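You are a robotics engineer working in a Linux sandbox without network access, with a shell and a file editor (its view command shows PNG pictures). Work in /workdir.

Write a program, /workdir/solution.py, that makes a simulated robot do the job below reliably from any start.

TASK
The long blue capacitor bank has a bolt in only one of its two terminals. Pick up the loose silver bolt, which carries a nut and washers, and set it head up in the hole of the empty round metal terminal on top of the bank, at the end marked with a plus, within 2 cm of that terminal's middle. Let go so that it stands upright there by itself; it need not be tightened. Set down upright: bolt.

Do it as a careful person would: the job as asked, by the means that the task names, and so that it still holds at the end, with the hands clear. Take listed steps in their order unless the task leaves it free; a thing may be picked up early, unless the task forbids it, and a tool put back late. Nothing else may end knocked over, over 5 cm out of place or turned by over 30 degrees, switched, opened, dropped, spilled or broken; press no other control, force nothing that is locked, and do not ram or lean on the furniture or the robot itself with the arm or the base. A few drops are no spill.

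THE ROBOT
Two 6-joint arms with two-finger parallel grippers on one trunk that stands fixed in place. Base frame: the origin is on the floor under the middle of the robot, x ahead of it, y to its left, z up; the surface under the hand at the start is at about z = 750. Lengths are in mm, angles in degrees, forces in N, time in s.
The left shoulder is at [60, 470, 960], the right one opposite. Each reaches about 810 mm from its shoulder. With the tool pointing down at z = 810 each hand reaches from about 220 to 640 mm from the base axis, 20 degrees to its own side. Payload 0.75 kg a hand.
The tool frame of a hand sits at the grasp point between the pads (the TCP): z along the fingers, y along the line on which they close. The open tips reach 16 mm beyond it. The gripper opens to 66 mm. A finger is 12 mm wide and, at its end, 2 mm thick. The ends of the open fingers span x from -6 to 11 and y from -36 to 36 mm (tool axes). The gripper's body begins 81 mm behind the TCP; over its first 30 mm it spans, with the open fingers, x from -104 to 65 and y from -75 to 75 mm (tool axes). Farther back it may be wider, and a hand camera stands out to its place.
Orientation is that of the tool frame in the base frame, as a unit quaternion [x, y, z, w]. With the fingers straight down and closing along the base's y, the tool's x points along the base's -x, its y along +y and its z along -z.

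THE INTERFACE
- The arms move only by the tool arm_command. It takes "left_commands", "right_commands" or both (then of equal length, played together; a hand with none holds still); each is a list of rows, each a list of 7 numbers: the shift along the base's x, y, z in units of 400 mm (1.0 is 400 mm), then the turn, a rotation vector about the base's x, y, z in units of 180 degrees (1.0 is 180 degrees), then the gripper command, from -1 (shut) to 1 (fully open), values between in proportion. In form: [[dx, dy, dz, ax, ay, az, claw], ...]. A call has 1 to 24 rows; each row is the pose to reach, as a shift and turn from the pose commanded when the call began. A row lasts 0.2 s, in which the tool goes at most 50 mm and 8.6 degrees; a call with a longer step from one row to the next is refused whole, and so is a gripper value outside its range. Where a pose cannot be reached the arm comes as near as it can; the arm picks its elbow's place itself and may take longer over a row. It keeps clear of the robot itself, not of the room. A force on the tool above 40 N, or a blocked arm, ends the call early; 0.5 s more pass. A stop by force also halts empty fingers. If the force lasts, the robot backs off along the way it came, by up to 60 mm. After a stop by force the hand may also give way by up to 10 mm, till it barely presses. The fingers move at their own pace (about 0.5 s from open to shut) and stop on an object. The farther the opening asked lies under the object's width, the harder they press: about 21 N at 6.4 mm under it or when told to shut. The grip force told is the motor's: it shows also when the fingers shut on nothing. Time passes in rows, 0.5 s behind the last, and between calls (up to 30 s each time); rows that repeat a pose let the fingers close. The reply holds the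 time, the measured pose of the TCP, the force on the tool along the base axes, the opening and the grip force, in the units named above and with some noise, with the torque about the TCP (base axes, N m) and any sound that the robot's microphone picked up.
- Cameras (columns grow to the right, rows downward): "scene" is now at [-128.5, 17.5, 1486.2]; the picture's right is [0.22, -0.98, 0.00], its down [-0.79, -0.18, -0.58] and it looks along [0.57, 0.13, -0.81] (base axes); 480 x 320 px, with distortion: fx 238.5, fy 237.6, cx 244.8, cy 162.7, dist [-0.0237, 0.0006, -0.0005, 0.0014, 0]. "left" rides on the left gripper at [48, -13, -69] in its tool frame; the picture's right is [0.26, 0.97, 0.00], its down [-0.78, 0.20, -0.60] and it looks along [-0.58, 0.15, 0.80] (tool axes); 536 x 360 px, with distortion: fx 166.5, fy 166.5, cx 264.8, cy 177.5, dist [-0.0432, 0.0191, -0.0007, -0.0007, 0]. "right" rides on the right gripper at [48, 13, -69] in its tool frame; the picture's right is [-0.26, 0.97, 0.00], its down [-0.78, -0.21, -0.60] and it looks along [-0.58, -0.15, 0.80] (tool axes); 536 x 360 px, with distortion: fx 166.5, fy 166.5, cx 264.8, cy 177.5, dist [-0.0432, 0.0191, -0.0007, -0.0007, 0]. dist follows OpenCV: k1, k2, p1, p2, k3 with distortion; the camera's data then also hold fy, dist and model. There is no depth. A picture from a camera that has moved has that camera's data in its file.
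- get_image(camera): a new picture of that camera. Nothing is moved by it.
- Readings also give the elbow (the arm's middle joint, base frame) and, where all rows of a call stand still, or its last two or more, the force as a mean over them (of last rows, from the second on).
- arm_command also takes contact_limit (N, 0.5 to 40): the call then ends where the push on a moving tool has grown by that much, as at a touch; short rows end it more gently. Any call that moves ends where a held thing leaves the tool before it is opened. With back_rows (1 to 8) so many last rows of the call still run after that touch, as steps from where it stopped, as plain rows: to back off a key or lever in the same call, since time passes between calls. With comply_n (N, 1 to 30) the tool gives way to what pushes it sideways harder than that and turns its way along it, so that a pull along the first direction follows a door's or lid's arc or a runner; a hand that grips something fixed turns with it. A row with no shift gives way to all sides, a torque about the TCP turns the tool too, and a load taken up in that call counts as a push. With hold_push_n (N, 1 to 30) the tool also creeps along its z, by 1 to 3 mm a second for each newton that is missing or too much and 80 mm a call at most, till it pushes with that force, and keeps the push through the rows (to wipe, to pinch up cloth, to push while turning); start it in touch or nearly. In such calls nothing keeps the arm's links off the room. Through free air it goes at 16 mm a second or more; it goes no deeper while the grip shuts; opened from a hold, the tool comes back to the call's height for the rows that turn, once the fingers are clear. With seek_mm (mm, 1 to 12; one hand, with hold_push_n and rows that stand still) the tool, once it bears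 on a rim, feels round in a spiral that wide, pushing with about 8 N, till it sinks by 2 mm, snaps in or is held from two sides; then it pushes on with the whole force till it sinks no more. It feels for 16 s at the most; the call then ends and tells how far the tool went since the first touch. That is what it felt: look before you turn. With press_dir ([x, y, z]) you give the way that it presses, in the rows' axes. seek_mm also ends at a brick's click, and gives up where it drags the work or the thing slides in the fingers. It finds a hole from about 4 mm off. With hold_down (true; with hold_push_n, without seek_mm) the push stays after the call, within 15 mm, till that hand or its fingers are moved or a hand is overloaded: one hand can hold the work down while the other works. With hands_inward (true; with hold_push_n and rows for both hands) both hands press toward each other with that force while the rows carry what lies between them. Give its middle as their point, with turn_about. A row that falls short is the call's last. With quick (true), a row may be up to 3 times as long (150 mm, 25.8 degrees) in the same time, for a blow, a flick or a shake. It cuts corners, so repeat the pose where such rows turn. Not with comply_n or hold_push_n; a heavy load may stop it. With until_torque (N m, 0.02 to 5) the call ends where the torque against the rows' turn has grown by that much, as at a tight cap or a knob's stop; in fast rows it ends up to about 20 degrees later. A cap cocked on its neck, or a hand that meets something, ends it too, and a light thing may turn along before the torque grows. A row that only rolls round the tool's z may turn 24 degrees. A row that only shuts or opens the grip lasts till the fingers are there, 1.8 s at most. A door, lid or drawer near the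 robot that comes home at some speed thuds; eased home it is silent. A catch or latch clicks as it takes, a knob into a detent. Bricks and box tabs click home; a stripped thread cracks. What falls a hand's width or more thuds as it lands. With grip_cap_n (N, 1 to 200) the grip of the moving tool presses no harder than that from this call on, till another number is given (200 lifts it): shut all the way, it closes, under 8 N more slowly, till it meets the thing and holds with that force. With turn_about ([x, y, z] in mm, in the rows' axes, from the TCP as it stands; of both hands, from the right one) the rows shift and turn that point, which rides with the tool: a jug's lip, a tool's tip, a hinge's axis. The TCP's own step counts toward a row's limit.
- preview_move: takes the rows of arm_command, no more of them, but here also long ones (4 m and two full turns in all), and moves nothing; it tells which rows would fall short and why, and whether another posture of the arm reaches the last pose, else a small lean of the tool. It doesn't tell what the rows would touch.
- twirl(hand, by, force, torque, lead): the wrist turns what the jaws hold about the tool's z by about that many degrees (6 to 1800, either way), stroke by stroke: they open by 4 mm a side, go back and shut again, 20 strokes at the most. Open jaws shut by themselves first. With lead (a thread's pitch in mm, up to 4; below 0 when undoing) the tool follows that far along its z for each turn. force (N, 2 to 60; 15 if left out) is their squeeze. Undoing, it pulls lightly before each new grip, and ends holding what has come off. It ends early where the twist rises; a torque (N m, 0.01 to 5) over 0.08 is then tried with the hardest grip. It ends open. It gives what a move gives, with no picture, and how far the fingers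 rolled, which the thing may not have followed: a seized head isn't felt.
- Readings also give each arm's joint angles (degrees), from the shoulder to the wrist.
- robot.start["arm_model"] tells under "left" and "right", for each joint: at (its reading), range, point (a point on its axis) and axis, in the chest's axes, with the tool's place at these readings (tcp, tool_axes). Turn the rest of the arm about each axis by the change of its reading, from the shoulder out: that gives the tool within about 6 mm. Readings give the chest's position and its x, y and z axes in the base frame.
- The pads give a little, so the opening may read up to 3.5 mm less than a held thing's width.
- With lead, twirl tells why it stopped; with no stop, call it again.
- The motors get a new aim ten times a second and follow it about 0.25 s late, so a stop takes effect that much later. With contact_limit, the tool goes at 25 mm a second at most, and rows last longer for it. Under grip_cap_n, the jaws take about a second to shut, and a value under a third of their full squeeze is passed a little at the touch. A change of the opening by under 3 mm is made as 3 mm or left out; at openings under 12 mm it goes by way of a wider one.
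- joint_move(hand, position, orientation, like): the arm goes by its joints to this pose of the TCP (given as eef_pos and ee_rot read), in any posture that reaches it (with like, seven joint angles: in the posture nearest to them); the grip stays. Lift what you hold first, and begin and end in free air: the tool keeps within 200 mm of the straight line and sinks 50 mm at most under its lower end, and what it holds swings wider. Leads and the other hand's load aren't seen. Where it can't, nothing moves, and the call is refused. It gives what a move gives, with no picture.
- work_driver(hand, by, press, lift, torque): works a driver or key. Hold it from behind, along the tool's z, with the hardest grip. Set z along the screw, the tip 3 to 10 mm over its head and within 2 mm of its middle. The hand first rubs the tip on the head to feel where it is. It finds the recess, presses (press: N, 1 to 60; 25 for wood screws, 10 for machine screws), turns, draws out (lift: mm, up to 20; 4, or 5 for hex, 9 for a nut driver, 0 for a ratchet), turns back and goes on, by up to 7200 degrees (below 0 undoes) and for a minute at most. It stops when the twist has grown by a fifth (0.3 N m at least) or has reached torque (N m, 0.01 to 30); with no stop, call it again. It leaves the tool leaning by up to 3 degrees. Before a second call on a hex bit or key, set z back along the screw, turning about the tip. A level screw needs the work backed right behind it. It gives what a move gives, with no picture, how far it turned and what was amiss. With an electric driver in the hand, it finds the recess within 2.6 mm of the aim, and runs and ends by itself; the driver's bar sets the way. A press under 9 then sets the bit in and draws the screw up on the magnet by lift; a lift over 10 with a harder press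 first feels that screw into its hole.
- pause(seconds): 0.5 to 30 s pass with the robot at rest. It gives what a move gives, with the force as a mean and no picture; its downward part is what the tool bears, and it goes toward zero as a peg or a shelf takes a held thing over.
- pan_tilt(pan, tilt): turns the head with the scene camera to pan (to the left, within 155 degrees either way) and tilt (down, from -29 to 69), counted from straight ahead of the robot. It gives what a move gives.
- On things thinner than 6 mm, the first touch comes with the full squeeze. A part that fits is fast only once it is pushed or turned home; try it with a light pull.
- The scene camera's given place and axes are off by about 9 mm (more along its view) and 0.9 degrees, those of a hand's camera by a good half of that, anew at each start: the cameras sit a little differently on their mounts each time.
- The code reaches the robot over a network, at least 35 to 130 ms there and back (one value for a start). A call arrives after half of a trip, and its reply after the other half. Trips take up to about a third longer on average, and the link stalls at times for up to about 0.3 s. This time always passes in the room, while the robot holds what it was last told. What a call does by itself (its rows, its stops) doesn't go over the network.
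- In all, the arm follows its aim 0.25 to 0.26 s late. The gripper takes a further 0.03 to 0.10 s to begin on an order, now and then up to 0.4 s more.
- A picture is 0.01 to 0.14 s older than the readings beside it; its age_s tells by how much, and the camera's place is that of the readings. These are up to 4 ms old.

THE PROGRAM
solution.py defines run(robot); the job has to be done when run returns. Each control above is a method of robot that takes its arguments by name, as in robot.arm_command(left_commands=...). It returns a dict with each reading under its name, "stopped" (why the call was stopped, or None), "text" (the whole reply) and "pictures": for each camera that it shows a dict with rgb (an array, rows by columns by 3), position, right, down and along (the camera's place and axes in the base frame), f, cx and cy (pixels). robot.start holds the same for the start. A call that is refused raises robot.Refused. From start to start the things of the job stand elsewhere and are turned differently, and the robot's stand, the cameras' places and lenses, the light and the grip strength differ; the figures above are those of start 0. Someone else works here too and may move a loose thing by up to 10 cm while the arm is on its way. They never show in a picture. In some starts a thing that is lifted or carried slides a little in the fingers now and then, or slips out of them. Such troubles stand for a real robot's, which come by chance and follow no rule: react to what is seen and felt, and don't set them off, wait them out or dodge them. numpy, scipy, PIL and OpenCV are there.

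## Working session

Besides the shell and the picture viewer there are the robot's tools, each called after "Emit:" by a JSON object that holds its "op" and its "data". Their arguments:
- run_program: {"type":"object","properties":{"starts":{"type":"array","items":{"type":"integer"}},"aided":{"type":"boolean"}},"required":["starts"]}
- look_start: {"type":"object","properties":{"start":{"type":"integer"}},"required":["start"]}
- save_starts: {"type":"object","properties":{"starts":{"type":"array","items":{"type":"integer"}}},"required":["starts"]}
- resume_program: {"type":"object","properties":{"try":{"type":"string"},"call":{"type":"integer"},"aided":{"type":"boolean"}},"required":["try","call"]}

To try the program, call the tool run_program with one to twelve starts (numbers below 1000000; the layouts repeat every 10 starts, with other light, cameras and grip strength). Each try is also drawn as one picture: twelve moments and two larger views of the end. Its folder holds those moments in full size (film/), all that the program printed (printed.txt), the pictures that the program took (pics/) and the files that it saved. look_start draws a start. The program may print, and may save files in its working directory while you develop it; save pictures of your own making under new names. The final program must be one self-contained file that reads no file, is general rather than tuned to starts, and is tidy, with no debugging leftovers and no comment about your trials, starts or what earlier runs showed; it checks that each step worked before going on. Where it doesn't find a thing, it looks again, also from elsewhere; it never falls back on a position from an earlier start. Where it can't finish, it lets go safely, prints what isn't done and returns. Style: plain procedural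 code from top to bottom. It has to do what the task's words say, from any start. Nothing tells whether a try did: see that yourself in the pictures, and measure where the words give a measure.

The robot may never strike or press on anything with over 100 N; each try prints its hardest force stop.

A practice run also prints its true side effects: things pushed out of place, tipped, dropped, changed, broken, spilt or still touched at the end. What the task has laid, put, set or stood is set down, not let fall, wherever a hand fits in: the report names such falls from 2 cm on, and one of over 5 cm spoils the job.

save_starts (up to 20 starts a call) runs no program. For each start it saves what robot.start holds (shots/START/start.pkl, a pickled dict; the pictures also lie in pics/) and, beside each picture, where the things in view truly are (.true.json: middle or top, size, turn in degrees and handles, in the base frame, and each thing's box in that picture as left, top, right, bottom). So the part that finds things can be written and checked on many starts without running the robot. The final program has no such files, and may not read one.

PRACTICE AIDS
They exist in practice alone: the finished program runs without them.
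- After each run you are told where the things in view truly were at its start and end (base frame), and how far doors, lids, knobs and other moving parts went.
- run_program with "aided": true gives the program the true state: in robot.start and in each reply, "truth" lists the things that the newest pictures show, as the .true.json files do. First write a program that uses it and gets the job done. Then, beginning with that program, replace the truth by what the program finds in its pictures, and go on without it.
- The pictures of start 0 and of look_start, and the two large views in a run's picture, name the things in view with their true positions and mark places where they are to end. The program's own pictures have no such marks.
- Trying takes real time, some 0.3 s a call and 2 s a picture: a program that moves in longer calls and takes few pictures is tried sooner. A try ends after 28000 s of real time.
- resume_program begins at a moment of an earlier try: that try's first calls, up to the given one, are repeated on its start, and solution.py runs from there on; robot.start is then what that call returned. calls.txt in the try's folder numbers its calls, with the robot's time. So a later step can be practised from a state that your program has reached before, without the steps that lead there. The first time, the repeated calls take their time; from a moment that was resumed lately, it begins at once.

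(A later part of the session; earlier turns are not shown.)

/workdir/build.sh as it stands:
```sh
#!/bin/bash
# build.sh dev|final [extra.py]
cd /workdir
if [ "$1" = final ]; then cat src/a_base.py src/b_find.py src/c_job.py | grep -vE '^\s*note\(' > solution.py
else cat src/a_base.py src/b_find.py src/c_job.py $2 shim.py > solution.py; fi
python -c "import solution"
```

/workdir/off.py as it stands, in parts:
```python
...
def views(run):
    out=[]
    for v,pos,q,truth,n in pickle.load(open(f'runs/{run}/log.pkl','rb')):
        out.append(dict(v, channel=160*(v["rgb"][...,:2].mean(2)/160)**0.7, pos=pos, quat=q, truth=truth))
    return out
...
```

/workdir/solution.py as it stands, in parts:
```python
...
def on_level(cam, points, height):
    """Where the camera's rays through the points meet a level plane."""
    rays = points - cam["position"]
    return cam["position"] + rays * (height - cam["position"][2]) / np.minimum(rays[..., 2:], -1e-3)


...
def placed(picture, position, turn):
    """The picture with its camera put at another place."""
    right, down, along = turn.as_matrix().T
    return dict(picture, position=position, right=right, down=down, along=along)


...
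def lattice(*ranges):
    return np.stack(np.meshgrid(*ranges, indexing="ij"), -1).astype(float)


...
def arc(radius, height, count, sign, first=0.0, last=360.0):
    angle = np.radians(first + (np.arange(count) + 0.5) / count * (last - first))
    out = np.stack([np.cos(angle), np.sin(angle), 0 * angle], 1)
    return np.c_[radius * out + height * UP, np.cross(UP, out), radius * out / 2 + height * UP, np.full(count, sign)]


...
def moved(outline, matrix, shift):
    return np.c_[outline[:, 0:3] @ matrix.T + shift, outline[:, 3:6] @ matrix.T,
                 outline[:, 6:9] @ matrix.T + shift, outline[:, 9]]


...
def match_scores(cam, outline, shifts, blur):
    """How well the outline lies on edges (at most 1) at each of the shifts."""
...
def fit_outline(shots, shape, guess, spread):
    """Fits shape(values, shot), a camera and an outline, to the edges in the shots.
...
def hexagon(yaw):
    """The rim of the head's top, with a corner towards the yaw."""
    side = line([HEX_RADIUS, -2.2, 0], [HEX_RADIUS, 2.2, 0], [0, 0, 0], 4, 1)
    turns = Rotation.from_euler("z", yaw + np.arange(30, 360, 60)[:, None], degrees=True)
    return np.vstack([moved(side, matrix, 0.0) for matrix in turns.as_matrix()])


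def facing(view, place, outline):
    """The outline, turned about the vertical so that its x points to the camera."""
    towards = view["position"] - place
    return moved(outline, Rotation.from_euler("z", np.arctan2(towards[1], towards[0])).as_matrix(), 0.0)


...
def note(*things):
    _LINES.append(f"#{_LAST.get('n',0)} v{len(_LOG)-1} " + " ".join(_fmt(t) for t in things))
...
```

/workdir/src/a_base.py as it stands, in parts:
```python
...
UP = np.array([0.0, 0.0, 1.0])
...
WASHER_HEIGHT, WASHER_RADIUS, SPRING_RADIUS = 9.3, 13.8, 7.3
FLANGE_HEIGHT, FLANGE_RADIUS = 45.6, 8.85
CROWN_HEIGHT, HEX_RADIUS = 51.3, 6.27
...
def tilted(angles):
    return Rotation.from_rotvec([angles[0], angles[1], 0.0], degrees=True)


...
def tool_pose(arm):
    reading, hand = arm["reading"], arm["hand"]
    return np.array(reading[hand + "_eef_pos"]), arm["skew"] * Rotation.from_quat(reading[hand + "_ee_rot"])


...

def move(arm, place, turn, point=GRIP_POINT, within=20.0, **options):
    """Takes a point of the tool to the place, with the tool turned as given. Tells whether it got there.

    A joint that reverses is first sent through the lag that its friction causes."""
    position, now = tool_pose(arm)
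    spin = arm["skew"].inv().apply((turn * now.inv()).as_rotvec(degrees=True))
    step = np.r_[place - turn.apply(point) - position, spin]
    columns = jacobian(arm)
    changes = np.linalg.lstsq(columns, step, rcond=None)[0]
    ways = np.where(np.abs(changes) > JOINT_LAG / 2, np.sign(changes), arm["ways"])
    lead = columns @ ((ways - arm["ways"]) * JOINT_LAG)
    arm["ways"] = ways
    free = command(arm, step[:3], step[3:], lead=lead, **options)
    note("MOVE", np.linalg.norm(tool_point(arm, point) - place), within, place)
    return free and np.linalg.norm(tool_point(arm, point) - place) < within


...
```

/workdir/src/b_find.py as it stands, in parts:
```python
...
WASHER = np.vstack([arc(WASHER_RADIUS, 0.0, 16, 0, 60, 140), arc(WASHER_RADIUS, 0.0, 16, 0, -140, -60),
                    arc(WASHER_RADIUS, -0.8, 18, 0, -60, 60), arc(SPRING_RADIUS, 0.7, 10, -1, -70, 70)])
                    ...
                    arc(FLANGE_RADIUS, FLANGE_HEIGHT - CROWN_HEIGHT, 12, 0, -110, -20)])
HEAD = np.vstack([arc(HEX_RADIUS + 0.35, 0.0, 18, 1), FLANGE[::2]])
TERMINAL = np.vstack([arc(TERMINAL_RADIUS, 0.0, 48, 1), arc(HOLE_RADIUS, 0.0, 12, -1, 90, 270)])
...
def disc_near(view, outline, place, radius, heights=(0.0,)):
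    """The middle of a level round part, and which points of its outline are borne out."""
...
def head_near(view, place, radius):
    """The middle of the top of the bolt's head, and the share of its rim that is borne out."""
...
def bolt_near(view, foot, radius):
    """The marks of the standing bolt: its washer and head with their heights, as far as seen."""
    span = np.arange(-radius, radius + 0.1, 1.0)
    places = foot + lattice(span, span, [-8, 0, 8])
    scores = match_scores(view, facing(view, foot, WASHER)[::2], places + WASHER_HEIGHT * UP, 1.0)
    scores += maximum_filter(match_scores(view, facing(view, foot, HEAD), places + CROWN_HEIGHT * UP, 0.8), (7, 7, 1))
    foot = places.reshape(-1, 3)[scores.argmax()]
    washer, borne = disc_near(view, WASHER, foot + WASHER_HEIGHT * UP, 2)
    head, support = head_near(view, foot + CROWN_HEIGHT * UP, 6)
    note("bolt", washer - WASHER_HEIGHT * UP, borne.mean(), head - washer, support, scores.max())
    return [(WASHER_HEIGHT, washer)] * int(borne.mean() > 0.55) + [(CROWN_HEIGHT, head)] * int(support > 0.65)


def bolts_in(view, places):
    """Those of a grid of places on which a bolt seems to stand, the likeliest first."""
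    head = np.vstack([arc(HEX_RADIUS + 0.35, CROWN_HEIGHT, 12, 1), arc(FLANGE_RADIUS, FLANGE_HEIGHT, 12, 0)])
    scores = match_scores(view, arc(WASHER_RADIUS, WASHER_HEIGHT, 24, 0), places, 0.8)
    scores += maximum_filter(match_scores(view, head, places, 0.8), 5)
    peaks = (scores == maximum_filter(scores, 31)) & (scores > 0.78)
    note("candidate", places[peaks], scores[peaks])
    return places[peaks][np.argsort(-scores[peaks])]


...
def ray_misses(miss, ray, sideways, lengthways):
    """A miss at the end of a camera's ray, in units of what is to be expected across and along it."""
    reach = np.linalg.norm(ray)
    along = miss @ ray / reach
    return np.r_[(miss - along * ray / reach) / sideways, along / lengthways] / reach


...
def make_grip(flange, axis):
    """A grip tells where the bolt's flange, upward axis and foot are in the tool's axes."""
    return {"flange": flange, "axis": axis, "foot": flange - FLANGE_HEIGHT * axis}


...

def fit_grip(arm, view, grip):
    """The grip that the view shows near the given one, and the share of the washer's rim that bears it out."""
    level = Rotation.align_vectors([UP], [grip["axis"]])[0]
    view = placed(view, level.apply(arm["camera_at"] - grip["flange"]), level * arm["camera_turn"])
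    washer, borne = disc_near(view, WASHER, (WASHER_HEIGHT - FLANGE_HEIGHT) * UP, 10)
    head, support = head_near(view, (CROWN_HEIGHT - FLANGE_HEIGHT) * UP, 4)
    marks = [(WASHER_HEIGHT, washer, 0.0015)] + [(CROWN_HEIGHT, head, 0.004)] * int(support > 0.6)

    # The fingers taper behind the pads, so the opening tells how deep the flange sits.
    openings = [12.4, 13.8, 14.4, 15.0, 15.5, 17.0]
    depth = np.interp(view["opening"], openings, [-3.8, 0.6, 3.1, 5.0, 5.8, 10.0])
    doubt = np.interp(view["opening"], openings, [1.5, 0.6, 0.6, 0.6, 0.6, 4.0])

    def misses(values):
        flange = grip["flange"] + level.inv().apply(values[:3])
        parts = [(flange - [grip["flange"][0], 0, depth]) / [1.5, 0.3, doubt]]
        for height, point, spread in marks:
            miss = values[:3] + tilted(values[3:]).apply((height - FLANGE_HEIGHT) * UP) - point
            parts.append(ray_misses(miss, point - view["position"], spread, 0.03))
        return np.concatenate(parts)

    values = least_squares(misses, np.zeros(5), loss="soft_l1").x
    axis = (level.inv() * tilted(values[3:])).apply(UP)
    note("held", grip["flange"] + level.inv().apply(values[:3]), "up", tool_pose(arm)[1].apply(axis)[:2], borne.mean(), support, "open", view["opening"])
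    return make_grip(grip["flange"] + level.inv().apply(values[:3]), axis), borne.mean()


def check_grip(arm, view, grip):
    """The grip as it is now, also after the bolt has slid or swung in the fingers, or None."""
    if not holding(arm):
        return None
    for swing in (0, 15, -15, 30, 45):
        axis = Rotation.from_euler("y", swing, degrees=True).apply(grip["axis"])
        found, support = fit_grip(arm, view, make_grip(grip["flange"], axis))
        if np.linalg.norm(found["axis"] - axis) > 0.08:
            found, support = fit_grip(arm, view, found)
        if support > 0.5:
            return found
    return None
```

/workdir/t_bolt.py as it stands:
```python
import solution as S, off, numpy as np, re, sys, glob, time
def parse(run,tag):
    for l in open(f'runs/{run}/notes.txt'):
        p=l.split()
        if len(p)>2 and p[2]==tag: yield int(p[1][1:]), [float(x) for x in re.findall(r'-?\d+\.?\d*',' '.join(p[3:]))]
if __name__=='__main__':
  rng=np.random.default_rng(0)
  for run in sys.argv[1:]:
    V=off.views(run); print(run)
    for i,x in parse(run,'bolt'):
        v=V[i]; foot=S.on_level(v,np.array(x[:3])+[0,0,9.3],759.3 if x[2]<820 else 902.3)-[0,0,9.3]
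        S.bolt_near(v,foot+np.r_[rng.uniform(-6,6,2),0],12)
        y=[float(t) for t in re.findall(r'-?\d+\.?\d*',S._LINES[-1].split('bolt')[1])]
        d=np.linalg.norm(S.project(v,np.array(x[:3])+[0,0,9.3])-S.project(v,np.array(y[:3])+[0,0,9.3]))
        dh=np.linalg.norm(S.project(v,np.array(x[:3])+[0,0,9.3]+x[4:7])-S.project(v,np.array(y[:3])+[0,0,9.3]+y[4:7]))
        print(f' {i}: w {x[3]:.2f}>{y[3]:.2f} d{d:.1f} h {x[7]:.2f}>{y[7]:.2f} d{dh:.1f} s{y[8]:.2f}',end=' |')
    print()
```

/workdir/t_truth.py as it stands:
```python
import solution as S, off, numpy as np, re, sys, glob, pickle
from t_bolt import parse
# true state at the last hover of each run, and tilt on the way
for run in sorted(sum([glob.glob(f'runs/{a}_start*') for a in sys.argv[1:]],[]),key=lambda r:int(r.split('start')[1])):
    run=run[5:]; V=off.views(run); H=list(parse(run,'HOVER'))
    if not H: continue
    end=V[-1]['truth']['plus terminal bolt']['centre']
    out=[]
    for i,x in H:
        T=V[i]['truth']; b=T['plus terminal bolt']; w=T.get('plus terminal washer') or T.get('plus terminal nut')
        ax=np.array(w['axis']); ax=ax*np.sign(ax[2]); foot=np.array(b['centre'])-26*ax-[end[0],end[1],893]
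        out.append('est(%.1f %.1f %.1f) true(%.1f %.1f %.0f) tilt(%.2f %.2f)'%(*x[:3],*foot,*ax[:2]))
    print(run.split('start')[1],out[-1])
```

```bash
cd /workdir && cat > t_head.py <<'EOF'
# head fit of the held bolt, whatever its support, against the same grip's other views
import solution as S, off, numpy as np, re, sys, glob, pickle
from t_bolt import parse
from scipy.spatial.transform import Rotation as R
def arm_of(v):
    return None
for run in sorted(sum([glob.glob(f'runs/{a}_start*') for a in sys.argv[1:]],[]),key=lambda r:int(r.split('start')[1])):
    run=run[5:]; V=off.views(run); H=dict(parse(run,'held'))
    row=[]
    for i in sorted(H):
        v=V[i]; x=H[i]; turn=R.from_quat(v['quat'])
        at=turn.inv().apply(v['position']-v['pos']); ct=turn.inv()*R.from_matrix(np.c_[v['right'],v['down'],v['along']])
        flange=np.array(x[:3]); axis=turn.inv().apply([x[3],x[4],np.sqrt(1-x[3]**2-x[4]**2)])
        level=R.align_vectors([S.UP],[axis])[0]
        view=S.placed(v,level.apply(at-flange),level*ct)
        place=(S.CROWN_HEIGHT-S.FLANGE_HEIGHT)*S.UP; radius=4
        span, yaws = np.arange(-radius, radius + 0.1, 0.6), np.arange(0, 60, 10)
        places = (place + S.lattice(span, span, [0.0])).reshape(-1, 3)
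        fl = S.facing(view, place, S.FLANGE)
        scores = np.array([S.match_scores(view, np.vstack([S.hexagon(yaw), fl[::2]]), places, 0.8) for yaw in yaws])
        t, spot = np.unravel_index(scores.argmax(), scores.shape)
        shape=lambda values, shot:(shot, S.moved(np.vstack([S.hexagon(values[3]), fl]), np.eye(3), values[:3]))
        values, borne = S.fit_outline([view], shape, np.r_[places[spot], yaws[t]], [8, 8, 1.5, 20])
        head=S.on_level(view,values[:3],place[2]); h=flange+level.inv().apply(head-place)
        row.append('%.1f,%.1f(%.0f %.0f %.0f)'%(h[0],h[1],10*scores.max(),10*borne[:24].mean(),10*borne[24:].mean()))
    print(run[9:],' '.join(row))
EOF
python t_head.py 046 047 048 051 | cut -c1-420
```

```text
8 0.8,0.3(4 5 7) 0.9,0.1(4 4 10) -5.3,-2.4(3 2 5) 1.0,0.2(4 4 10) -6.2,-2.3(4 3 4) -5.6,-2.4(4 4 5) -5.8,-2.0(3 2 5) 1.5,0.1(3 5 10)
10 -2.1,0.2(7 8 8) -0.4,0.4(6 5 8) -6.9,3.0(5 4 3) -8.0,3.0(5 4 2) -0.1,0.3(5 5 7) -7.0,2.9(5 5 3) -8.7,4.1(4 5 4) -6.0,2.6(4 4 2)
11 0.3,0.2(3 4 5) -1.1,0.0(5 4 5) -1.2,-0.1(3 4 3) -0.6,-0.7(4 4 4) -2.1,0.1(5 5 6) -1.3,0.3(3 3 6) -1.3,0.1(3 2 5) -1.5,-0.8(3 2 6)
12 2.4,0.0(5 8 5) 0.1,-1.2(5 5 5) -0.2,-2.5(3 2 5) -1.0,-2.4(3 3 5) -0.8,-2.4(4 2 5) -1.4,-2.4(3 3 5) 2.2,0.1(3 4 9) -0.7,-2.2(3 3 4)
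13 3.2,0.1(3 5 3) 1.7,0.2(5 6 8) 2.1,0.2(4 4 9) -4.8,0.8(5 4 6) 2.4,-0.0(5 5 4) 2.4,0.0(5 6 3) 2.0,0.2(5 4 5) 0.2,-2.5(5 4 2) 2.1,-0.0(5 4 4) 0.4,-2.5(5 4 2)
14 2.8,0.6(4 5 5) 2.6,-0.5(5 7 4) 2.3,-1.9(4 5 4) 2.5,-1.9(5 5 4) 2.5,-0.3(6 8 2) 1.8,-1.6(5 4 4) -2.6,-1.1(4 5 0) -6.9,-0.3(3 4 3)
15 -1.6,-0.6(5 4 6) 0.2,-0.4(5 7 2) -1.1,-1.0(4 2 6) -6.6,0.2(4 5 5) -0.0,-0.2(5 8 3) -0.7,-1.0(5 5 5) 1.4,-1.2(4 2 5) -6.1,0.4(4 3 6)
16 1.4,0.1(5 8 9) 1.2,0.2(7 5 10) 1.4,0.2(5 5 10) 1.2,0.2(6 6 9) 1.4,0.1(7 6 10) 1.5,0.1(7 6 10) 1.9,0.1(5 5 10) -6.4,-2.5(4 5 4)
17 2.4,0.3(5 6 8) -2.1,-2.5(4 5 3) -1.2,-2.7(3 2 4) 2.6,0.2(3 4 10) -1.0,-2.6(3 2 5) -0.9,-2.5(3 2 5) 6.0,4.3(3 1 5) 2.7,0.1(3 4 10) 4.9,3.4(3 2 3) -2.6,-2.6(3 4 4) 2.9,0.1(3 2 8)
18 3.1,0.3(4 6 2) 2.9,-0.1(5 5 4) 2.2,-1.0(4 6 2) -0.5,-0.1(5 4 2) 2.8,-0.1(5 6 3) 2.9,-0.1(5 5 3) 2.8,-0.1(4 3 4) 0.1,-0.6(4 4 2) -0.1,-0.5(4 4 2)
19 0.5,-0.3(6 9 3) -2.8,-2.6(4 3 5) -2.6,-2.6(3 3 7) -2.5,-2.5(3 2 4) -2.7,-2.5(4 4 5) -2.3,-2.6(3 3 5) -2.6,-2.6(3 3 6) -2.1,-2.7(3 3 5)
20 0.0,0.1(7 8 7) -0.2,0.5(5 5 7) -6.1,3.3(3 3 2) -1.7,0.1(3 3 6) -1.0,0.1(5 5 5) -0.1,0.4(4 4 7) -1.4,-1.1(3 2 4) 2.7,4.4(2 2 3) -10.5,3.6(3 2 5) -10.2,3.6(3 2 5)
22 3.5,-0.2(6 7 5) 3.4,0.1(5 3 8) 3.5,0.1(4 4 8) 3.5,0.1(4 2 7) 0.1,-2.4(4 6 3) 3.7,-0.1(4 3 8) 6.2,2.2(3 2 3) 6.3,2.1(3 2 3) 6.2,2.1(3 2 3)
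23 -0.2,-0.1(4 5 8) -0.2,-0.1(4 3 7) -0.0,-0.0(4 5 8) -0.6,-0.1(5 5 8) -0.6,-0.1(5 6 8) -0.6,-0.1(6 7 9) -0.7,-0.1(5 5 8) -0.4,-0.0(5 5 9) -0.3,-0.1(5 4 8) -1.7,-1.4(4 4 4)
25 0.3,0.2(4 6 7) 0.1,0.2(5 3 7) -0.1,0.2(5 5 8) -0.2,0.2(6 4 7) -0.2,0.0(7 7 6) -0.2,0.1(6 6 7) -1.5,-1.0(5 4 5) -4.1,-2.2(4 4 5)
27 2.4,0.3(5 8 8) 2.6,0.3(4 5 6) -0.5,-1.8(3 1 5) 0.4,-1.7(3 2 4) -1.7,-1.9(4 3 4) -3.6,-2.4(3 4 2) 8.8,1.7(2 3 5) 2.6,0.2(2 4 8) 2.8,0.1(2 3 8) 1.8,0.3(2 3 8)
30 -0.0,-0.1(6 8 5) -0.1,0.1(4 4 8) -0.2,0.2(4 5 8) 0.0,0.1(5 4 8) -0.3,0.1(6 6 8) -1.0,-0.7(5 5 4) -1.9,-2.6(5 5 4) -2.0,-1.6(3 2 3) -1.0,-0.9(5 6 2) -1.6,-2.3(5 3 4) -1.0,-1.5(4 4 3)
32 0.5,-0.0(5 9 4) 0.0,0.3(4 5 8) 0.5,0.0(5 3 7) -0.2,-0.3(5 6 3) -0.1,0.1(6 7 8) -0.0,0.2(6 7 8) -0.8,0.1(5 5 6) -1.5,0.2(5 5 7)
33 0.8,0.2(3 4 5) 0.0,0.1(4 5 5) 1.3,0.0(5 5 4) 0.8,-0.0(5 5 4) 0.8,-0.0(5 6 6) 0.8,0.0(5 5 5) 0.8,0.2(5 4 5) -0.4,-2.9(4 4 2)
37 1.0,0.1(4 6 8) 1.2,0.0(5 6 8) 1.2,0.1(4 4 9) 1.3,0.2(3 5 10) -6.2,-2.2(4 5 3) -1.8,-2.7(3 3 3) 1.5,0.0(3 4 9) -2.1,-2.7(3 3 3)
45 1.0,-0.3(4 5 4) 1.3,-0.5(6 6 7) 0.1,-0.4(6 7 5) 0.8,0.1(5 7 4) 0.7,0.1(4 6 5) 1.7,-2.6(3 2 5) 1.0,0.1(5 5 8) -1.1,-2.3(5 3 5) 0.6,-1.0(5 2 5) 0.2,0.0(6 7 7) -2.1,-2.3(5 6 2) 1.0,-0.9(4 3 5) 0.9,-1.0(3 3 6) -2.1,-2.3(5 5 4) -0.5,-1.3(4 2 5) 0.0,-2.0(3 2 5) -2.3,-0.2(5 3 5) -2.7,-0.1(5 3 5) -1.2,-2.4(3 3 4) -3.4,-1.2(3 2 5) -3.0,0.3(4 4 5) -3.2,0.6(4 3 5) -2.6,1.4(3 3 7) -3.9,0.6(3 3 5) -1.5,0.8(3 2 7) -3.2,-0.7(3 3
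46 -0.2,0.4(4 6 6) 1.3,-0.2(4 7 5) 1.2,-0.3(5 6 6) 1.5,0.1(5 3 8) 0.9,0.0(6 5 5) 0.3,0.1(6 8 5) 0.0,0.1(5 7 5) 0.3,0.2(5 8 6) 0.4,0.2(5 8 8) 0.4,0.5(5 8 8) 2.9,-0.1(5 5 7) -4.7,-0.4(5 3 8) -4.1,-0.5(5 2 8) 2.6,0.2(5 5 9) 3.3,-0.0(4 5 10) -4.4,-0.5(5 2 8) -4.3,-0.5(4 0 8) -2.9,-0.4(5 5 7) -2.5,-0.5(5 3 7) -4.0,-0.2(5 4 6)
```

```bash
cd /workdir && cat > t_head.py <<'EOF'
# head fit of the held bolt constrained to the plane between the fingers
import solution as S, off, numpy as np, re, sys, glob, pickle
from t_bolt import parse
from scipy.spatial.transform import Rotation as R
for run in sorted(sum([glob.glob(f'runs/{a}_start*') for a in sys.argv[1:]],[]),key=lambda r:int(r.split('start')[1])):
    run=run[5:]; V=off.views(run); H=dict(parse(run,'held'))
    row=[]; er=[]
    for i in sorted(H)[:22]:
        v=V[i]; x=H[i]; turn=R.from_quat(v['quat'])
        at=turn.inv().apply(v['position']-v['pos']); ct=turn.inv()*R.from_matrix(np.c_[v['right'],v['down'],v['along']])
        flange=np.array(x[:3]); axis=turn.inv().apply([x[3],x[4],np.sqrt(1-x[3]**2-x[4]**2)])
        level=R.align_vectors([S.UP],[axis])[0]
        view=S.placed(v,level.apply(at-flange),level*ct)
        place=(S.CROWN_HEIGHT-S.FLANGE_HEIGHT)*S.UP
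        xs=np.arange(-3,5.1,0.25); yaws=np.arange(0,60,10)
        g=S.lattice(xs,[-0.3,0,0.3],[flange[2]])[:,:,0]
        shifts=level.apply(g.reshape(-1,3)-flange)+place
        fl = S.facing(view, place, S.FLANGE)
        sh=np.array([S.match_scores(view,S.hexagon(yaw),shifts,0.8) for yaw in yaws]).max(0).reshape(len(xs),3).max(1)
        sf=S.match_scores(view,fl,shifts,0.8).reshape(len(xs),3).max(1)
        s=sh+sf
        T=v['truth']; w=T.get('plus terminal washer') or T.get('plus terminal nut')
        ax=np.array(w['axis']); ax=ax*np.sign(ax[2])
        row.append('%.1f/%.1f/%.1f(%.0f)'%(xs[sh.argmax()],xs[sf.argmax()],xs[s.argmax()],10*s.max()))
        er.append((flange[0],(ax[0]-x[3])*36))
    er=np.array(er)
    print(run[9:],'used %.1f>%.1f  implied true %.1f>%.1f |'%(er[0,0],er[-1,0],er[0,0]-er[0,1],(er[-3:,0]-er[-3:,1]).mean()),' '.join(row[:11]))
EOF
python t_head.py 046 047 048 051 | cut -c1-420
```

```text
8 used 0.5>-0.2  implied true 1.3>1.4 | 1.2/0.8/1.0(8) -1.0/0.8/1.0(9) 5.0/0.8/0.8(6) 2.0/0.8/1.0(9) -3.0/0.8/1.2(8) -3.0/0.8/1.2(8) -3.0/1.0/1.2(8) 2.2/0.8/1.2(8)
10 used -1.9>-2.5  implied true -1.7>-0.5 | -1.8/-1.8/-1.8(12) -1.2/-0.8/-0.8(11) -3.0/-0.8/-3.0(6) -3.0/-0.8/-0.2(7) -1.8/-0.8/-1.0(10) -3.0/-0.8/-3.0(6) -3.0/-0.8/-0.5(6) 1.0/-0.5/-0.2(7)
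11 used 0.8>0.5  implied true 0.7>0.2 | 1.0/0.2/0.8(7) -1.8/0.0/-0.8(9) -2.0/0.0/-2.0(7) -2.0/-0.2/-2.0(7) -1.8/0.0/-0.8(9) -2.2/0.0/-2.0(7) -2.0/-0.2/-2.0(7) -1.8/-0.2/-2.0(6)
12 used 2.4>2.1  implied true 2.7>2.0 | 2.5/2.5/2.5(10) 0.0/1.8/1.0(9) -3.0/1.8/-3.0(7) -3.0/1.8/2.0(7) -3.0/1.8/-3.0(8) -3.0/1.8/-3.0(8) -3.0/1.8/-3.0(7) -3.0/1.8/2.0(6)
13 used 1.1>0.7  implied true 3.4>3.8 | 2.8/1.2/2.8(6) 1.5/1.5/1.5(11) 1.2/-3.0/1.8(8) -3.0/-3.0/-3.0(11) 1.8/-3.0/1.8(10) 1.8/-3.0/1.8(9) 1.8/-3.0/2.0(9) 0.2/-3.0/0.2(9) 1.2/-3.0/0.5(9) 1.0/-3.0/0.5(9)
14 used 2.5>2.4  implied true 3.0>2.7 | 2.5/1.0/2.5(8) 2.0/1.0/2.0(10) 2.2/0.8/2.5(8) 2.0/-3.0/2.5(9) 2.2/2.5/2.5(11) 1.8/-2.5/1.2(8) -2.8/2.5/-3.0(9) -3.0/2.5/-3.0(10)
15 used 0.8>-0.1  implied true 0.1>2.8 | -1.0/-2.8/-1.2(9) -0.2/0.8/0.5(11) -1.0/0.5/0.2(8) -3.0/1.0/-1.5(9) 0.0/0.5/0.2(11) -0.2/0.8/0.5(10) 0.2/2.2/0.2(8) -3.0/2.5/-3.0(8)
16 used 1.6>1.0  implied true 2.1>2.1 | 1.8/1.2/1.8(10) 1.0/1.2/1.0(14) 0.8/1.2/1.2(11) 0.8/1.2/1.0(13) 1.0/1.2/1.2(14) 1.0/1.2/1.2(13) 0.0/1.2/1.2(10) -0.5/1.2/0.8(9)
17 used 2.5>2.0  implied true 2.7>2.5 | 2.5/2.2/2.5(10) -3.0/2.0/-3.0(8) -3.0/2.2/-3.0(6) -3.0/2.0/2.0(9) -3.0/2.2/-3.0(8) -3.0/2.0/-3.0(7) -3.0/2.2/2.8(7) 0.2/2.2/2.8(7) 0.2/2.2/2.8(7) 3.0/2.2/2.8(7) 0.2/2.2/2.5(7)
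18 used 2.9>2.8  implied true 3.7>3.5 | 3.5/-3.0/3.2(7) 2.5/2.8/2.8(10) 2.0/3.0/2.5(8) -0.8/2.8/2.5(9) 2.5/2.8/2.5(10) 2.2/3.0/2.5(10) -1.2/2.8/2.2(8) -3.0/3.0/-3.0(9) -3.0/3.0/-3.0(9)
19 used 0.5>0.1  implied true 0.5>0.7 | 0.2/1.0/0.5(11) -1.5/0.5/-1.5(8) -1.5/0.2/-1.8(6) -1.5/0.2/0.5(8) -1.5/0.5/-1.5(8) -1.8/0.5/-1.8(6) -1.5/0.5/0.5(7) -1.5/0.2/0.5(7)
20 used 0.1>-0.7  implied true 0.3>0.4 | 0.2/0.2/0.2(13) -1.0/0.0/-0.5(9) 0.8/0.0/0.2(8) -2.0/0.0/-2.0(7) -1.0/0.0/-0.5(10) -1.2/0.0/-1.5(8) -2.0/0.0/-2.0(6) -2.2/0.0/0.0(6) -3.0/0.0/0.0(6) 1.0/0.0/0.0(6)
22 used 3.4>3.1  implied true 3.8>3.5 | 3.5/3.2/3.2(11) 2.8/3.0/3.0(10) -2.5/-3.0/-3.0(10) -3.0/-3.0/-3.0(10) 1.8/-3.0/2.8(9) -1.8/-3.0/-3.0(9) -3.0/3.0/-3.0(8) -3.0/3.0/-3.0(7) -3.0/3.0/-3.0(8)
23 used -0.5>-1.1  implied true 1.0>0.9 | 0.2/0.0/0.2(7) 0.5/-0.5/0.0(8) -0.8/-0.2/-0.2(8) -0.8/0.0/-0.2(9) -0.8/-0.2/-0.5(10) -0.8/-0.2/-0.5(11) -1.2/-0.5/-0.8(9) -1.0/-0.2/-0.8(9) -1.0/-0.2/-0.5(9) -1.0/-0.2/-0.5(9)
25 used 1.9>1.5  implied true 1.5>1.0 | 0.8/0.5/0.8(9) 0.0/0.2/0.2(10) 0.0/0.2/0.2(10) -0.2/0.2/0.0(12) 0.0/0.2/0.2(13) 0.0/0.2/0.0(13) -0.8/0.2/0.0(11) -1.5/0.2/-1.5(9)
27 used 2.4>2.3  implied true 2.4>2.5 | 2.5/2.2/2.5(10) 1.5/-3.0/1.8(9) -3.0/-3.0/-3.0(9) -3.0/-3.0/-3.0(9) 0.8/-3.0/1.0(8) -3.0/-3.0/-3.0(9) -3.0/-3.0/-3.0(8) -3.0/-3.0/-3.0(7) -3.0/-3.0/-3.0(7) -3.0/-3.0/-3.0(7)
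30 used -0.0>-0.9  implied true 0.1>0.3 | 0.2/0.5/0.2(12) 0.2/-0.2/0.0(9) -0.2/0.0/-0.2(9) -1.8/0.0/-0.5(10) -0.8/0.0/-0.2(12) -1.5/0.0/-0.5(10) -1.5/0.0/-0.8(8) -2.0/0.0/0.2(6) -1.2/0.0/-0.5(10) -1.0/0.0/-0.2(9) 4.8/0.0/0.2(7)
32 used 0.4>0.0  implied true 0.4>0.6 | 0.8/0.8/0.8(9) -0.2/0.2/0.0(9) -0.2/0.5/0.0(11) -0.2/0.5/0.0(11) -0.2/0.2/0.0(12) -0.5/0.2/0.0(12) -0.8/0.2/-0.2(10) -1.2/0.2/-1.5(9)
33 used 0.1>-0.0  implied true 1.9>1.5 | 1.2/0.5/1.0(7) -1.0/5.0/-0.8(8) 0.8/0.8/0.8(9) 0.5/0.5/0.5(10) 0.5/0.5/0.5(10) 0.0/0.5/0.5(10) 0.2/0.8/0.2(9) -3.0/0.8/0.2(8)
37 used 0.7>0.3  implied true 0.9>1.1 | 1.2/1.0/1.0(9) 0.8/0.8/0.8(10) 1.2/1.0/1.0(9) -1.0/0.8/1.0(8) -1.0/0.8/-1.0(7) -1.0/0.8/1.2(6) -1.0/0.8/1.2(7) -0.8/1.0/1.2(6)
45 used -0.3>0.6  implied true 1.2>-1.6 | 1.5/0.5/1.2(8) 0.8/0.2/0.8(11) 0.2/-3.0/0.2(10) 1.2/-1.2/1.0(9) 1.0/0.8/1.0(9) -2.2/1.0/1.5(7) 0.5/0.5/0.5(11) -0.8/0.8/0.5(9) -1.0/0.5/-1.0(9) -0.2/0.2/0.0(12) -0.8/0.5/0.2(9)
46 used -0.5>0.2  implied true 0.5>4.1 | 0.2/-0.5/0.0(9) 1.5/0.0/0.8(9) 1.0/0.5/0.8(10) 1.0/0.5/0.8(10) 0.8/0.5/0.5(12) 0.5/0.0/0.5(12) 0.2/1.2/0.2(9) 1.0/0.2/0.5(9) 0.8/0.5/0.8(10) 0.5/0.2/0.2(10) 2.2/-3.0/2.0(11)
```

```bash
cd /workdir && cat > t_head2.py <<'EOF'
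import solution as S, off, numpy as np, re, sys, glob, pickle
from t_bolt import parse
from scipy.spatial.transform import Rotation as R
a0,a1=float(sys.argv[1]),float(sys.argv[2])
for run in sorted(sum([glob.glob(f'runs/{a}_start*') for a in sys.argv[3:]],[]),key=lambda r:int(r.split('start')[1])):
    run=run[5:]; V=off.views(run); H=dict(parse(run,'held'))
    row=[]; er=[]
    for i in sorted(H)[-11:]:
        v=V[i]; x=H[i]; turn=R.from_quat(v['quat'])
        at=turn.inv().apply(v['position']-v['pos']); ct=turn.inv()*R.from_matrix(np.c_[v['right'],v['down'],v['along']])
        flange=np.array(x[:3]); axis=turn.inv().apply([x[3],x[4],np.sqrt(1-x[3]**2-x[4]**2)])
        level=R.align_vectors([S.UP],[axis])[0]
        view=S.placed(v,level.apply(at-flange),level*ct)
        xs=np.arange(-5,7.1,0.2)
        g=S.lattice(xs,[0],[flange[2]])[:,0,0]
        shifts=level.apply(g-flange)
        fl = S.facing(view, np.zeros(3), np.vstack([S.arc(S.FLANGE_RADIUS,0,10,-1,a0,a1),S.arc(S.FLANGE_RADIUS,0,10,-1,-a1,-a0)]))
        s=S.match_scores(view,fl,shifts,0.8)
        T=v['truth']; w=T.get('plus terminal washer') or T.get('plus terminal nut')
        if not w: continue
        ax=np.array(w['axis']); ax=ax*np.sign(ax[2])
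        row.append('%.1f(%.0f)'%(xs[s.argmax()],10*s.max()))
        er.append((flange[0],(ax[0]-x[3])*36))
    er=np.array(er)
    print(run[9:],'used %.1f>%.1f  true %.1f>%.1f |'%(er[0,0],er[-1,0],er[0,0]-er[0,1],(er[-3:,0]-er[-3:,1]).mean()),' '.join(row))
EOF
python t_head2.py 22 70 044 045 046 047 048 051 | cut -c1-420
```

```text
0 used -1.0>-1.6  true -0.6>-1.1 | -1.2(4) -1.4(6) -1.2(5) -1.2(6) -1.2(6) -1.2(6) -1.2(6) -1.2(6)
1 used 1.0>0.8  true 1.5>1.7 | 1.0(5) 1.4(7) 1.6(7) 1.6(7) 1.6(6) 1.6(7) 1.8(7) 1.8(6)
2 used 0.3>0.1  true 1.1>1.5 | 7.0(1) 1.8(7) 1.8(6) 2.0(7) 1.8(7) 1.8(7) 1.6(7) 1.8(7)
3 used 1.2>1.4  true 3.2>3.0 | 2.4(4) 2.0(6) 2.0(6) 1.8(7) 1.8(6) 1.8(6) 1.8(6) 2.0(6)
4 used 1.8>1.7  true 2.5>2.0 | 2.2(5) 1.8(6) 2.0(6) 1.8(5) 1.6(5) 1.6(6) 1.4(6) 1.6(5) 1.6(5)
5 used -0.3>-1.2  true -0.1>-0.6 | -1.0(5) -0.6(6) -1.2(6) -1.2(6) -1.0(6) -0.8(6) -0.8(6) -1.0(6)
6 used 0.7>-0.3  true 1.9>1.3 | 0.8(4) 0.6(5) 0.4(5) 0.6(5) 0.8(5) 0.6(6) 0.8(5) 0.6(5) 0.6(5)
7 used 2.5>1.9  true 2.7>2.5 | 1.8(5) 2.0(6) 2.0(6) 2.0(5) 2.0(5) 2.0(6) 2.0(5) 2.0(6) 2.2(6)Traceback (most recent call last):
  File "/workdir/t_head2.py", line 25, in <module>
    print(run[9:],'used %.1f>%.1f  true %.1f>%.1f |'%(er[0,0],er[-1,0],er[0,0]-er[0,1],(er[-3:,0]-er[-3:,1]).mean()),' '.join(row))
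                                                      ~~^^^^^
IndexError: too many indices for array: array is 1-dimensional, but 2 were indexed
```

```bash
cd /workdir && sed -i 's/    er=np.array(er)/    er=np.array(er)\n    if not len(er): continue/' t_head2.py && python t_head2.py 22 70 045 046 047 048 051 | cut -c1-420
```

```text
3 used 1.2>1.4  true 3.2>3.0 | 2.4(4) 2.0(6) 2.0(6) 1.8(7) 1.8(6) 1.8(6) 1.8(6) 2.0(6)
4 used 1.8>1.7  true 2.5>2.0 | 2.2(5) 1.8(6) 2.0(6) 1.8(5) 1.6(5) 1.6(6) 1.4(6) 1.6(5) 1.6(5)
5 used -0.3>-1.2  true -0.1>-0.6 | -1.0(5) -0.6(6) -1.2(6) -1.2(6) -1.0(6) -0.8(6) -0.8(6) -1.0(6)
6 used 0.7>-0.3  true 1.9>1.3 | 0.8(4) 0.6(5) 0.4(5) 0.6(5) 0.8(5) 0.6(6) 0.8(5) 0.6(5) 0.6(5)
7 used 2.5>1.9  true 2.7>2.5 | 1.8(5) 2.0(6) 2.0(6) 2.0(5) 2.0(5) 2.0(6) 2.0(5) 2.0(6) 2.2(6)
8 used 0.5>-0.2  true 1.3>1.4 | 0.6(5) 0.8(7) 0.8(6) 0.8(7) 0.8(7) 0.8(7) 1.0(7) 0.8(7)
9 used -0.2>0.6  true 1.3>1.3 | -5.0(1) 1.0(4) 1.0(4) 0.8(3) 0.8(4) 0.8(4) 0.6(4) 0.8(4)
10 used -1.9>-2.5  true -1.7>-0.5 | 7.0(3) -0.8(6) -0.8(6) -0.8(6) -0.8(6) -0.8(6) -0.8(6) -0.6(6)
11 used 0.8>0.5  true 0.7>0.2 | 0.2(5) -0.2(6) 0.0(6) -0.2(6) -0.2(6) -0.2(6) -0.2(5) -0.2(6)
12 used 2.4>2.1  true 2.7>2.0 | -2.6(1) 1.6(6) 1.6(6) 1.6(6) 1.8(6) 1.6(7) 1.8(6) 1.8(6)
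13 used 1.1>0.7  true 3.4>3.8 | 2.4(4) 2.0(5) 2.0(5) 2.0(5) 2.0(5) 2.0(5) 2.0(5) 2.0(5) 2.0(4) 2.0(4)
14 used 2.5>2.4  true 3.0>2.7 | 2.6(4) 2.8(6) 3.0(6) 2.8(6) 2.6(6) 2.8(6) 2.8(6) 2.8(6)
15 used 0.8>-0.1  true 0.1>2.8 | -0.6(5) 0.8(7) 0.4(6) 0.8(6) 0.6(6) 0.6(6) 2.4(6) 2.6(6)
16 used 1.6>1.0  true 2.1>2.1 | 1.2(6) 1.2(7) 1.2(7) 1.2(7) 1.2(7) 1.2(7) 1.2(6) 1.2(7)
17 used 2.5>2.0  true 2.7>2.5 | 2.4(5) 2.0(7) 2.2(6) 2.0(7) 2.2(7) 2.0(7) 2.2(7) 2.2(7) 2.0(7) 2.0(6) 2.2(7)
18 used 2.9>2.8  true 3.7>3.5 | 3.0(3) 2.8(5) 2.8(5) 2.8(5) 2.8(5) 3.0(5) 2.8(5) 3.0(5) 3.0(5)
19 used 0.5>0.1  true 0.5>0.7 | -4.0(1) 0.2(6) 0.0(6) 0.2(6) 0.2(6) 0.2(6) 0.2(6) 0.4(6)
20 used 0.1>-0.7  true 0.3>0.4 | 0.2(3) -0.2(5) -0.2(6) -0.2(5) -0.4(6) -0.2(6) -0.2(6) -0.2(6) -0.2(5) -0.2(5)
22 used 3.4>3.1  true 3.8>3.5 | 3.2(3) 2.8(6) 3.0(6) 3.0(6) 3.0(6) 3.0(6) 3.0(6) 3.0(6) 3.0(6)
23 used -0.5>-1.1  true 1.0>0.9 | 0.2(4) -0.4(6) -0.2(6) -0.2(6) -0.2(6) -0.2(6) -0.4(6) -0.4(6) -0.4(6) -0.4(6)
25 used 1.9>1.5  true 1.5>1.0 | 0.4(5) 0.0(6) 0.0(6) 0.0(6) 0.2(6) 0.2(6) 0.2(6) 0.2(6)
27 used 2.4>2.3  true 2.4>2.5 | 2.2(5) 1.4(5) 1.4(5) 1.6(6) 1.6(6) 1.4(6) 1.6(5) 1.6(6) 1.6(5) 1.6(6)
30 used -0.0>-0.9  true 0.1>0.3 | 0.2(4) -0.2(6) -0.2(6) -0.2(6) -0.2(6) -0.2(6) -0.2(6) -0.2(6) -0.2(6) 0.0(6) 0.0(6)
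32 used 0.4>0.0  true 0.4>0.6 | 7.0(1) 0.2(6) 0.2(6) 0.2(6) 0.2(6) 0.2(6) 0.2(6) 0.0(6)
33 used 0.1>-0.0  true 1.9>1.5 | 0.4(3) -0.4(5) 0.4(5) 0.6(5) 0.6(5) 0.4(5) 0.4(5) 0.8(5)
37 used 0.7>0.3  true 0.9>1.1 | 1.0(5) 0.6(6) 0.8(5) 0.8(6) 0.6(6) 0.8(6) 0.8(6) 0.8(6)
45 used 0.4>0.3  true -0.8>-1.1 | -1.6(7) -1.4(7) -1.4(7) -1.4(7) -1.2(7) -1.4(7) -1.4(7) -1.6(7) -1.2(7) -1.4(7) -1.4(7)
46 used 0.5>0.2  true 1.3>4.1 | -0.2(6) 1.8(6) 1.8(6) 1.8(6) 1.8(6) 1.8(6) 1.6(6) 1.8(6) 3.2(6) 3.2(6) 3.4(6)
```

```bash
cd /workdir && cp -r src src_v4 && python - <<'EOF'
import re
p='src/b_find.py'; s=open(p).read()
old=s[s.index('def fit_grip('):s.index('def check_grip(')]
new='''def fit_grip(arm, view, grip):
    """The grip that the view shows near the given one, and the share of the washer's rim that bears it out."""
    level = Rotation.align_vectors([UP], [grip["axis"]])[0]
    view = placed(view, level.apply(arm["camera_at"] - grip["flange"]), level * arm["camera_turn"])

    # The fingers taper behind the pads, so the opening tells how deep the flange sits.
    openings = [12.4, 13.8, 14.4, 15.0, 15.5, 17.0]
    depth = np.interp(view["opening"], openings, [-3.8, 0.6, 3.1, 5.0, 5.8, 10.0])
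    doubt = np.interp(view["opening"], openings, [1.5, 0.6, 0.6, 0.6, 0.6, 4.0])

    spots = level.apply(lattice(np.arange(-6, 8, 0.2), [0], [depth]).reshape(-1, 3) - grip["flange"])
    scores = match_scores(view, facing(view, np.zeros(3), SHADED_FLANGE), spots, 0.8)
    washer, borne = disc_near(view, WASHER, (WASHER_HEIGHT - FLANGE_HEIGHT) * UP, 10)
    marks = [(WASHER_HEIGHT, washer, 0.0015)]
    if scores.max() > 0.35:
        marks.append((FLANGE_HEIGHT, spots[scores.argmax()], 0.003))

    def misses(values):
        flange = grip["flange"] + level.inv().apply(values[:3])
        parts = [(flange - [grip["flange"][0], 0, depth]) / [1.5, 0.3, doubt]]
        for height, point, spread in marks:
            miss = values[:3] + tilted(values[3:]).apply((height - FLANGE_HEIGHT) * UP) - point
            parts.append(ray_misses(miss, point - view["position"], spread, 0.03))
        return np.concatenate(parts)

    values = least_squares(misses, np.zeros(5), loss="soft_l1").x
    axis = (level.inv() * tilted(values[3:])).apply(UP)
    note("held", grip["flange"] + level.inv().apply(values[:3]), "up", tool_pose(arm)[1].apply(axis)[:2], borne.mean(), scores.max(), "open", view["opening"])
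    return make_grip(grip["flange"] + level.inv().apply(values[:3]), axis), borne.mean()


'''
s=s.replace(old,new)
s=s.replace('''HEAD = np.vstack(''','''SHADED_FLANGE = np.vstack([arc(FLANGE_RADIUS, -1.0, 10, -1, 22, 70), arc(FLANGE_RADIUS, -1.0, 10, -1, -70, -22)])
HEAD = np.vstack(''')
old=s[s.index('    foot = places.reshape(-1, 3)[scores.argmax()]'):s.index('def bolts_in')]
new='''    best = places.reshape(-1, 3)[scores.argmax()]
    washer, borne = disc_near(view, WASHER, best + WASHER_HEIGHT * UP, 2)
    head, support = head_near(view, best + CROWN_HEIGHT * UP, 6)
    note("bolt", washer - WASHER_HEIGHT * UP, borne.mean(), head - washer, support, scores.max())
    marks = []
    if borne.mean() > 0.55 and abs(washer[2] - WASHER_HEIGHT - foot[2]) < 22:
        marks.append((WASHER_HEIGHT, washer))
    if support > 0.65:
        marks.append((CROWN_HEIGHT, head))
    return marks


'''
s=s.replace(old,new)
open(p,'w').write(s)
p='src/a_base.py'; s=open(p).read()
s=s.replace('within=20.0','within=35.0')
open(p,'w').write(s)
EOF
./build.sh dev
cat > t_grip.py <<'EOF'
# replays the held-bolt fit on logged views; compares its lean with the truth
import solution as S, off, numpy as np, re, sys, glob, pickle
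from t_bolt import parse
from scipy.spatial.transform import Rotation as R
E=[];O=[]
for run in sorted(sum([glob.glob(f'runs/{a}_start*') for a in sys.argv[1:]],[]),key=lambda r:int(r.split('start')[1])):
    run=run[5:]; V=off.views(run); H=dict(parse(run,'held')); row=[]; grip=None; last=-5
    for i in sorted(H):
        v=V[i]; x=H[i]; turn=R.from_quat(v['quat'])
        arm=dict(hand='left',skew=R.identity(),opening=0,reading={'left_eef_pos':v['pos'],'left_ee_rot':v['quat'],'left_opening':v['opening']})
        arm['camera_at']=turn.inv().apply(v['position']-v['pos']); arm['camera_turn']=turn.inv()*R.from_matrix(np.c_[v['right'],v['down'],v['along']])
        oldaxis=turn.inv().apply([x[3],x[4],np.sqrt(1-x[3]**2-x[4]**2)]); old=S.make_grip(np.array(x[:3]),oldaxis)
        if i!=last+1: grip=old
        last=i
        grip=S.check_grip(arm,v,grip) or grip
        T=v['truth']; w=T.get('plus terminal washer') or T.get('plus terminal nut')
        if not w: continue
        ax=np.array(w['axis']); ax=ax*np.sign(ax[2])
        row.append(np.r_[ax[:2]-turn.apply(grip['axis'])[:2], ax[:2]-x[3:5], turn.apply(grip['foot']-old['foot'])])
    if row:
        row=np.array(row); E.append(row[-3:].mean(0)); print(run[9:].rjust(2),np.round(100*E[-1][:4]).astype(int),np.round(E[-1][4:],1),end=' | ')
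E=np.array(E); print('\nmean',E.mean(0).round(3),'\nstd',E.std(0).round(3),'\nmax',np.abs(E).max(0).round(3))
EOF
python t_grip.py 044 045 046 047 048 051; grep -h -B1 RESULT runs/04[4-8]*/notes.txt | grep bolt | awk '{print $6,$7,$11}' | tr '\n' ';'
```

```text
 0 [-3  3 -1  3] [-0.2 -0.1  0.1] |  1 [-2  1 -2  1] [ 0.1  0.  -0.1] |  2 [-1 -5 -4 -5] [ 0.4  0.  -0.2] |  3 [-6 -5 -4 -5] [-0.3 -0.1  0.1] |  4 [-4  0 -1  0] [-0.7 -0.3  0.3] |  5 [-3  1 -2  1] [-0.1 -0.  -0.2] |  6 [-4  0 -4  0] [-0.  -0.1 -0. ] |  7 [-3  0 -1  0] [-0.3 -0.1  0.1] |  8 [-3 -1 -4 -1] [ 0.1 -0.  -0.1] |  9 [-4  0 -2  1] [-0.3 -0.1  0.1] | 10 [-3  2 -5  2] [ 0.4  0.  -0.2] | 11 [-4  1  1  1] [-0.8 -0.1  0.4] | 12 [-3 -3  0 -3] [-0.7 -0.1  0.3] | 13 [-7 -7 -8 -7] [ 0.2  0.  -0.1] | 14 [-2  0 -1  0] [-0.3 -0.   0.1] | 15 [-5  2 -8  2] [ 0.6  0.1 -0.3] | 16 [-5 -1 -3 -1] [-0.4 -0.   0.2] | 17 [-3  0 -1  0] [-0.3  0.   0.2] | 18 [-4 -1 -2 -1] [-0.3 -0.1  0.1] | 19 [-4  1 -2  1] [-0.4 -0.1  0.2] | 20 [-4  1 -3  1] [-0.3 -0.   0.1] | 22 [-3  0 -1  0] [-0.4 -0.   0.2] | 23 [-6 -2 -5 -2] [-0.2 -0.   0.1] | 25 [-5  0  1  0] [-1.1 -0.1  0.5] | 27 [-5  1 -1  1] [-0.8 -0.1  0.4] | 30 [-4  2 -3  2] [-0.1 -0.   0.1] | 32 [-4 -2 -1 -2] [-0.4 -0.1  0.2] | 33 [-5 -1 -4 -1] [-0.2 -0.   0.1] | 37 [-3  0 -2  0] [-0.1 -0.   0. ] | 45 [-4  0  4  0] [-1.1 -0.1  0.4] | 46 [ -4   0 -11  -1] [ 1.2  0.2 -0.5] | 
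mean [-0.039 -0.004 -0.026 -0.003 -0.225 -0.04   0.08 ] 
std [0.012 0.021 0.029 0.021 0.472 0.072 0.219] 
max [0.073 0.067 0.107 0.068 1.174 0.286 0.523]
893.0] 0.850 0.000;893.8] 1.0 0.000;895.2] 0.950 0.000;896.9] 0.917 0.000;893.6] 0.933 0.000;893.5] 0.917 0.000;895.0] 0.917 0.000;894.4] 0.983 0.000;892.8] 0.933 0.000;892.7] 0.983 0.000;893.4] 1.0 0.000;896.6] 0.967 0.000;898.4] 0.717 0.000;894.3] 0.933 0.000;892.6] 0.967 0.000;894.3] 0.967 0.000;893.4] 1.0 0.000;894.4] 0.967 0.000;894.6] 0.983 0.000;895.2] 0.933 0.000;891.1] 0.967 0.000;897.0] 0.950 0.000;898.1] 0.933 0.542;892.7] 0.900 0.000;895.9] 0.933 0.000;891.6] 0.933 0.583;897.6] 0.900 0.000;899.5] 0.817 0.000;894.6] 0.967 0.000;
```

```bash
cd /workdir && sed -i 's/arc(FLANGE_RADIUS, -1.0, 10, -1, 22, 70), arc(FLANGE_RADIUS, -1.0, 10, -1, -70, -22)/arc(FLANGE_RADIUS, 0.7, 10, -1, 22, 70), arc(FLANGE_RADIUS, 0.7, 10, -1, -70, -22)/' src/b_find.py && ./build.sh dev && python t_grip.py 044 045 046 047 048 051 | tail -3; python t_truth.py 046 047 048 | tee /tmp/tt.txt; python - <<'EOF'
import re,numpy as np
A=np.array([[float(x) for x in re.findall(r'-?\d+\.?\d*',l)] for l in open('/tmp/tt.txt')])
d=A[:,4:7]-A[:,1:4]; print(d.mean(0),d.std(0))
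EOF
```

```text
mean [ 0.    -0.003 -0.026 -0.003  0.459  0.039 -0.22 ] 
std [0.01  0.021 0.029 0.021 0.47  0.084 0.193] 
max [0.028 0.064 0.107 0.068 1.886 0.263 0.718]
8 est(-0.3 0.3 6.4) true(-1.0 0.3 7) tilt(-0.04 -0.01)
10 est(-0.1 0.2 7.1) true(0.3 0.7 7) tilt(-0.05 0.01)
11 est(0.5 -0.2 6.9) true(-0.3 -0.3 7) tilt(0.01 0.01)
12 est(-0.5 -0.6 6.4) true(-0.3 -0.5 5) tilt(0.01 -0.02)
13 est(-0.2 0.4 7.5) true(0.1 -0.2 7) tilt(-0.08 -0.07)
14 est(0.1 0.7 6.5) true(0.3 0.0 5) tilt(-0.01 0.00)
15 est(-0.2 0.3 7.1) true(-0.7 0.5 8) tilt(-0.09 0.02)
16 est(0.5 -0.6 7.1) true(0.8 -0.7 5) tilt(-0.03 -0.01)
17 est(0.8 -0.3 6.9) true(0.5 0.0 6) tilt(-0.02 0.00)
18 est(0.2 -0.4 6.7) true(0.5 -0.7 6) tilt(-0.02 -0.01)
19 est(0.1 0.6 5.5) true(-0.5 -0.3 6) tilt(-0.02 0.01)
20 est(-0.4 -0.4 6.7) true(-1.5 -1.3 7) tilt(-0.02 0.01)
22 est(-0.1 0.7 8.5) true(0.3 2.0 8) tilt(-0.01 0.00)
23 est(0.7 0.2 5.2) true(1.3 1.5 5) tilt(-0.05 -0.02)
25 est(-0.1 0.2 7.0) true(-1.5 0.0 8) tilt(0.02 0.00)
27 est(0.8 -0.4 7.1) true(-0.7 0.5 9) tilt(-0.01 0.02)
30 est(0.2 0.9 7.7) true(-1.2 0.5 8) tilt(-0.03 0.02)
32 est(0.4 0.4 5.9) true(0.5 0.5 5) tilt(-0.02 -0.02)
33 est(0.3 -0.0 7.2) true(0.3 0.3 7) tilt(-0.05 -0.01)
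37 est(0.2 -0.0 6.8) true(0.5 -0.3 7) tilt(-0.02 0.01)
[-0.26   0.025 -0.16 ] [0.67037303 0.61390146 0.92379651]
```

```bash
cd /workdir && sed -i 's/arc(FLANGE_RADIUS, 0.7, 10, -1, 22, 70), arc(FLANGE_RADIUS, 0.7, 10, -1, -70, -22)/arc(FLANGE_RADIUS, 0.0, 10, -1, 22, 70), arc(FLANGE_RADIUS, 0.0, 10, -1, -70, -22)/' src/b_find.py && ./build.sh final && grep -c note solution.py; wc solution.py
```

```text
0
  712  4018 32806 solution.py
```

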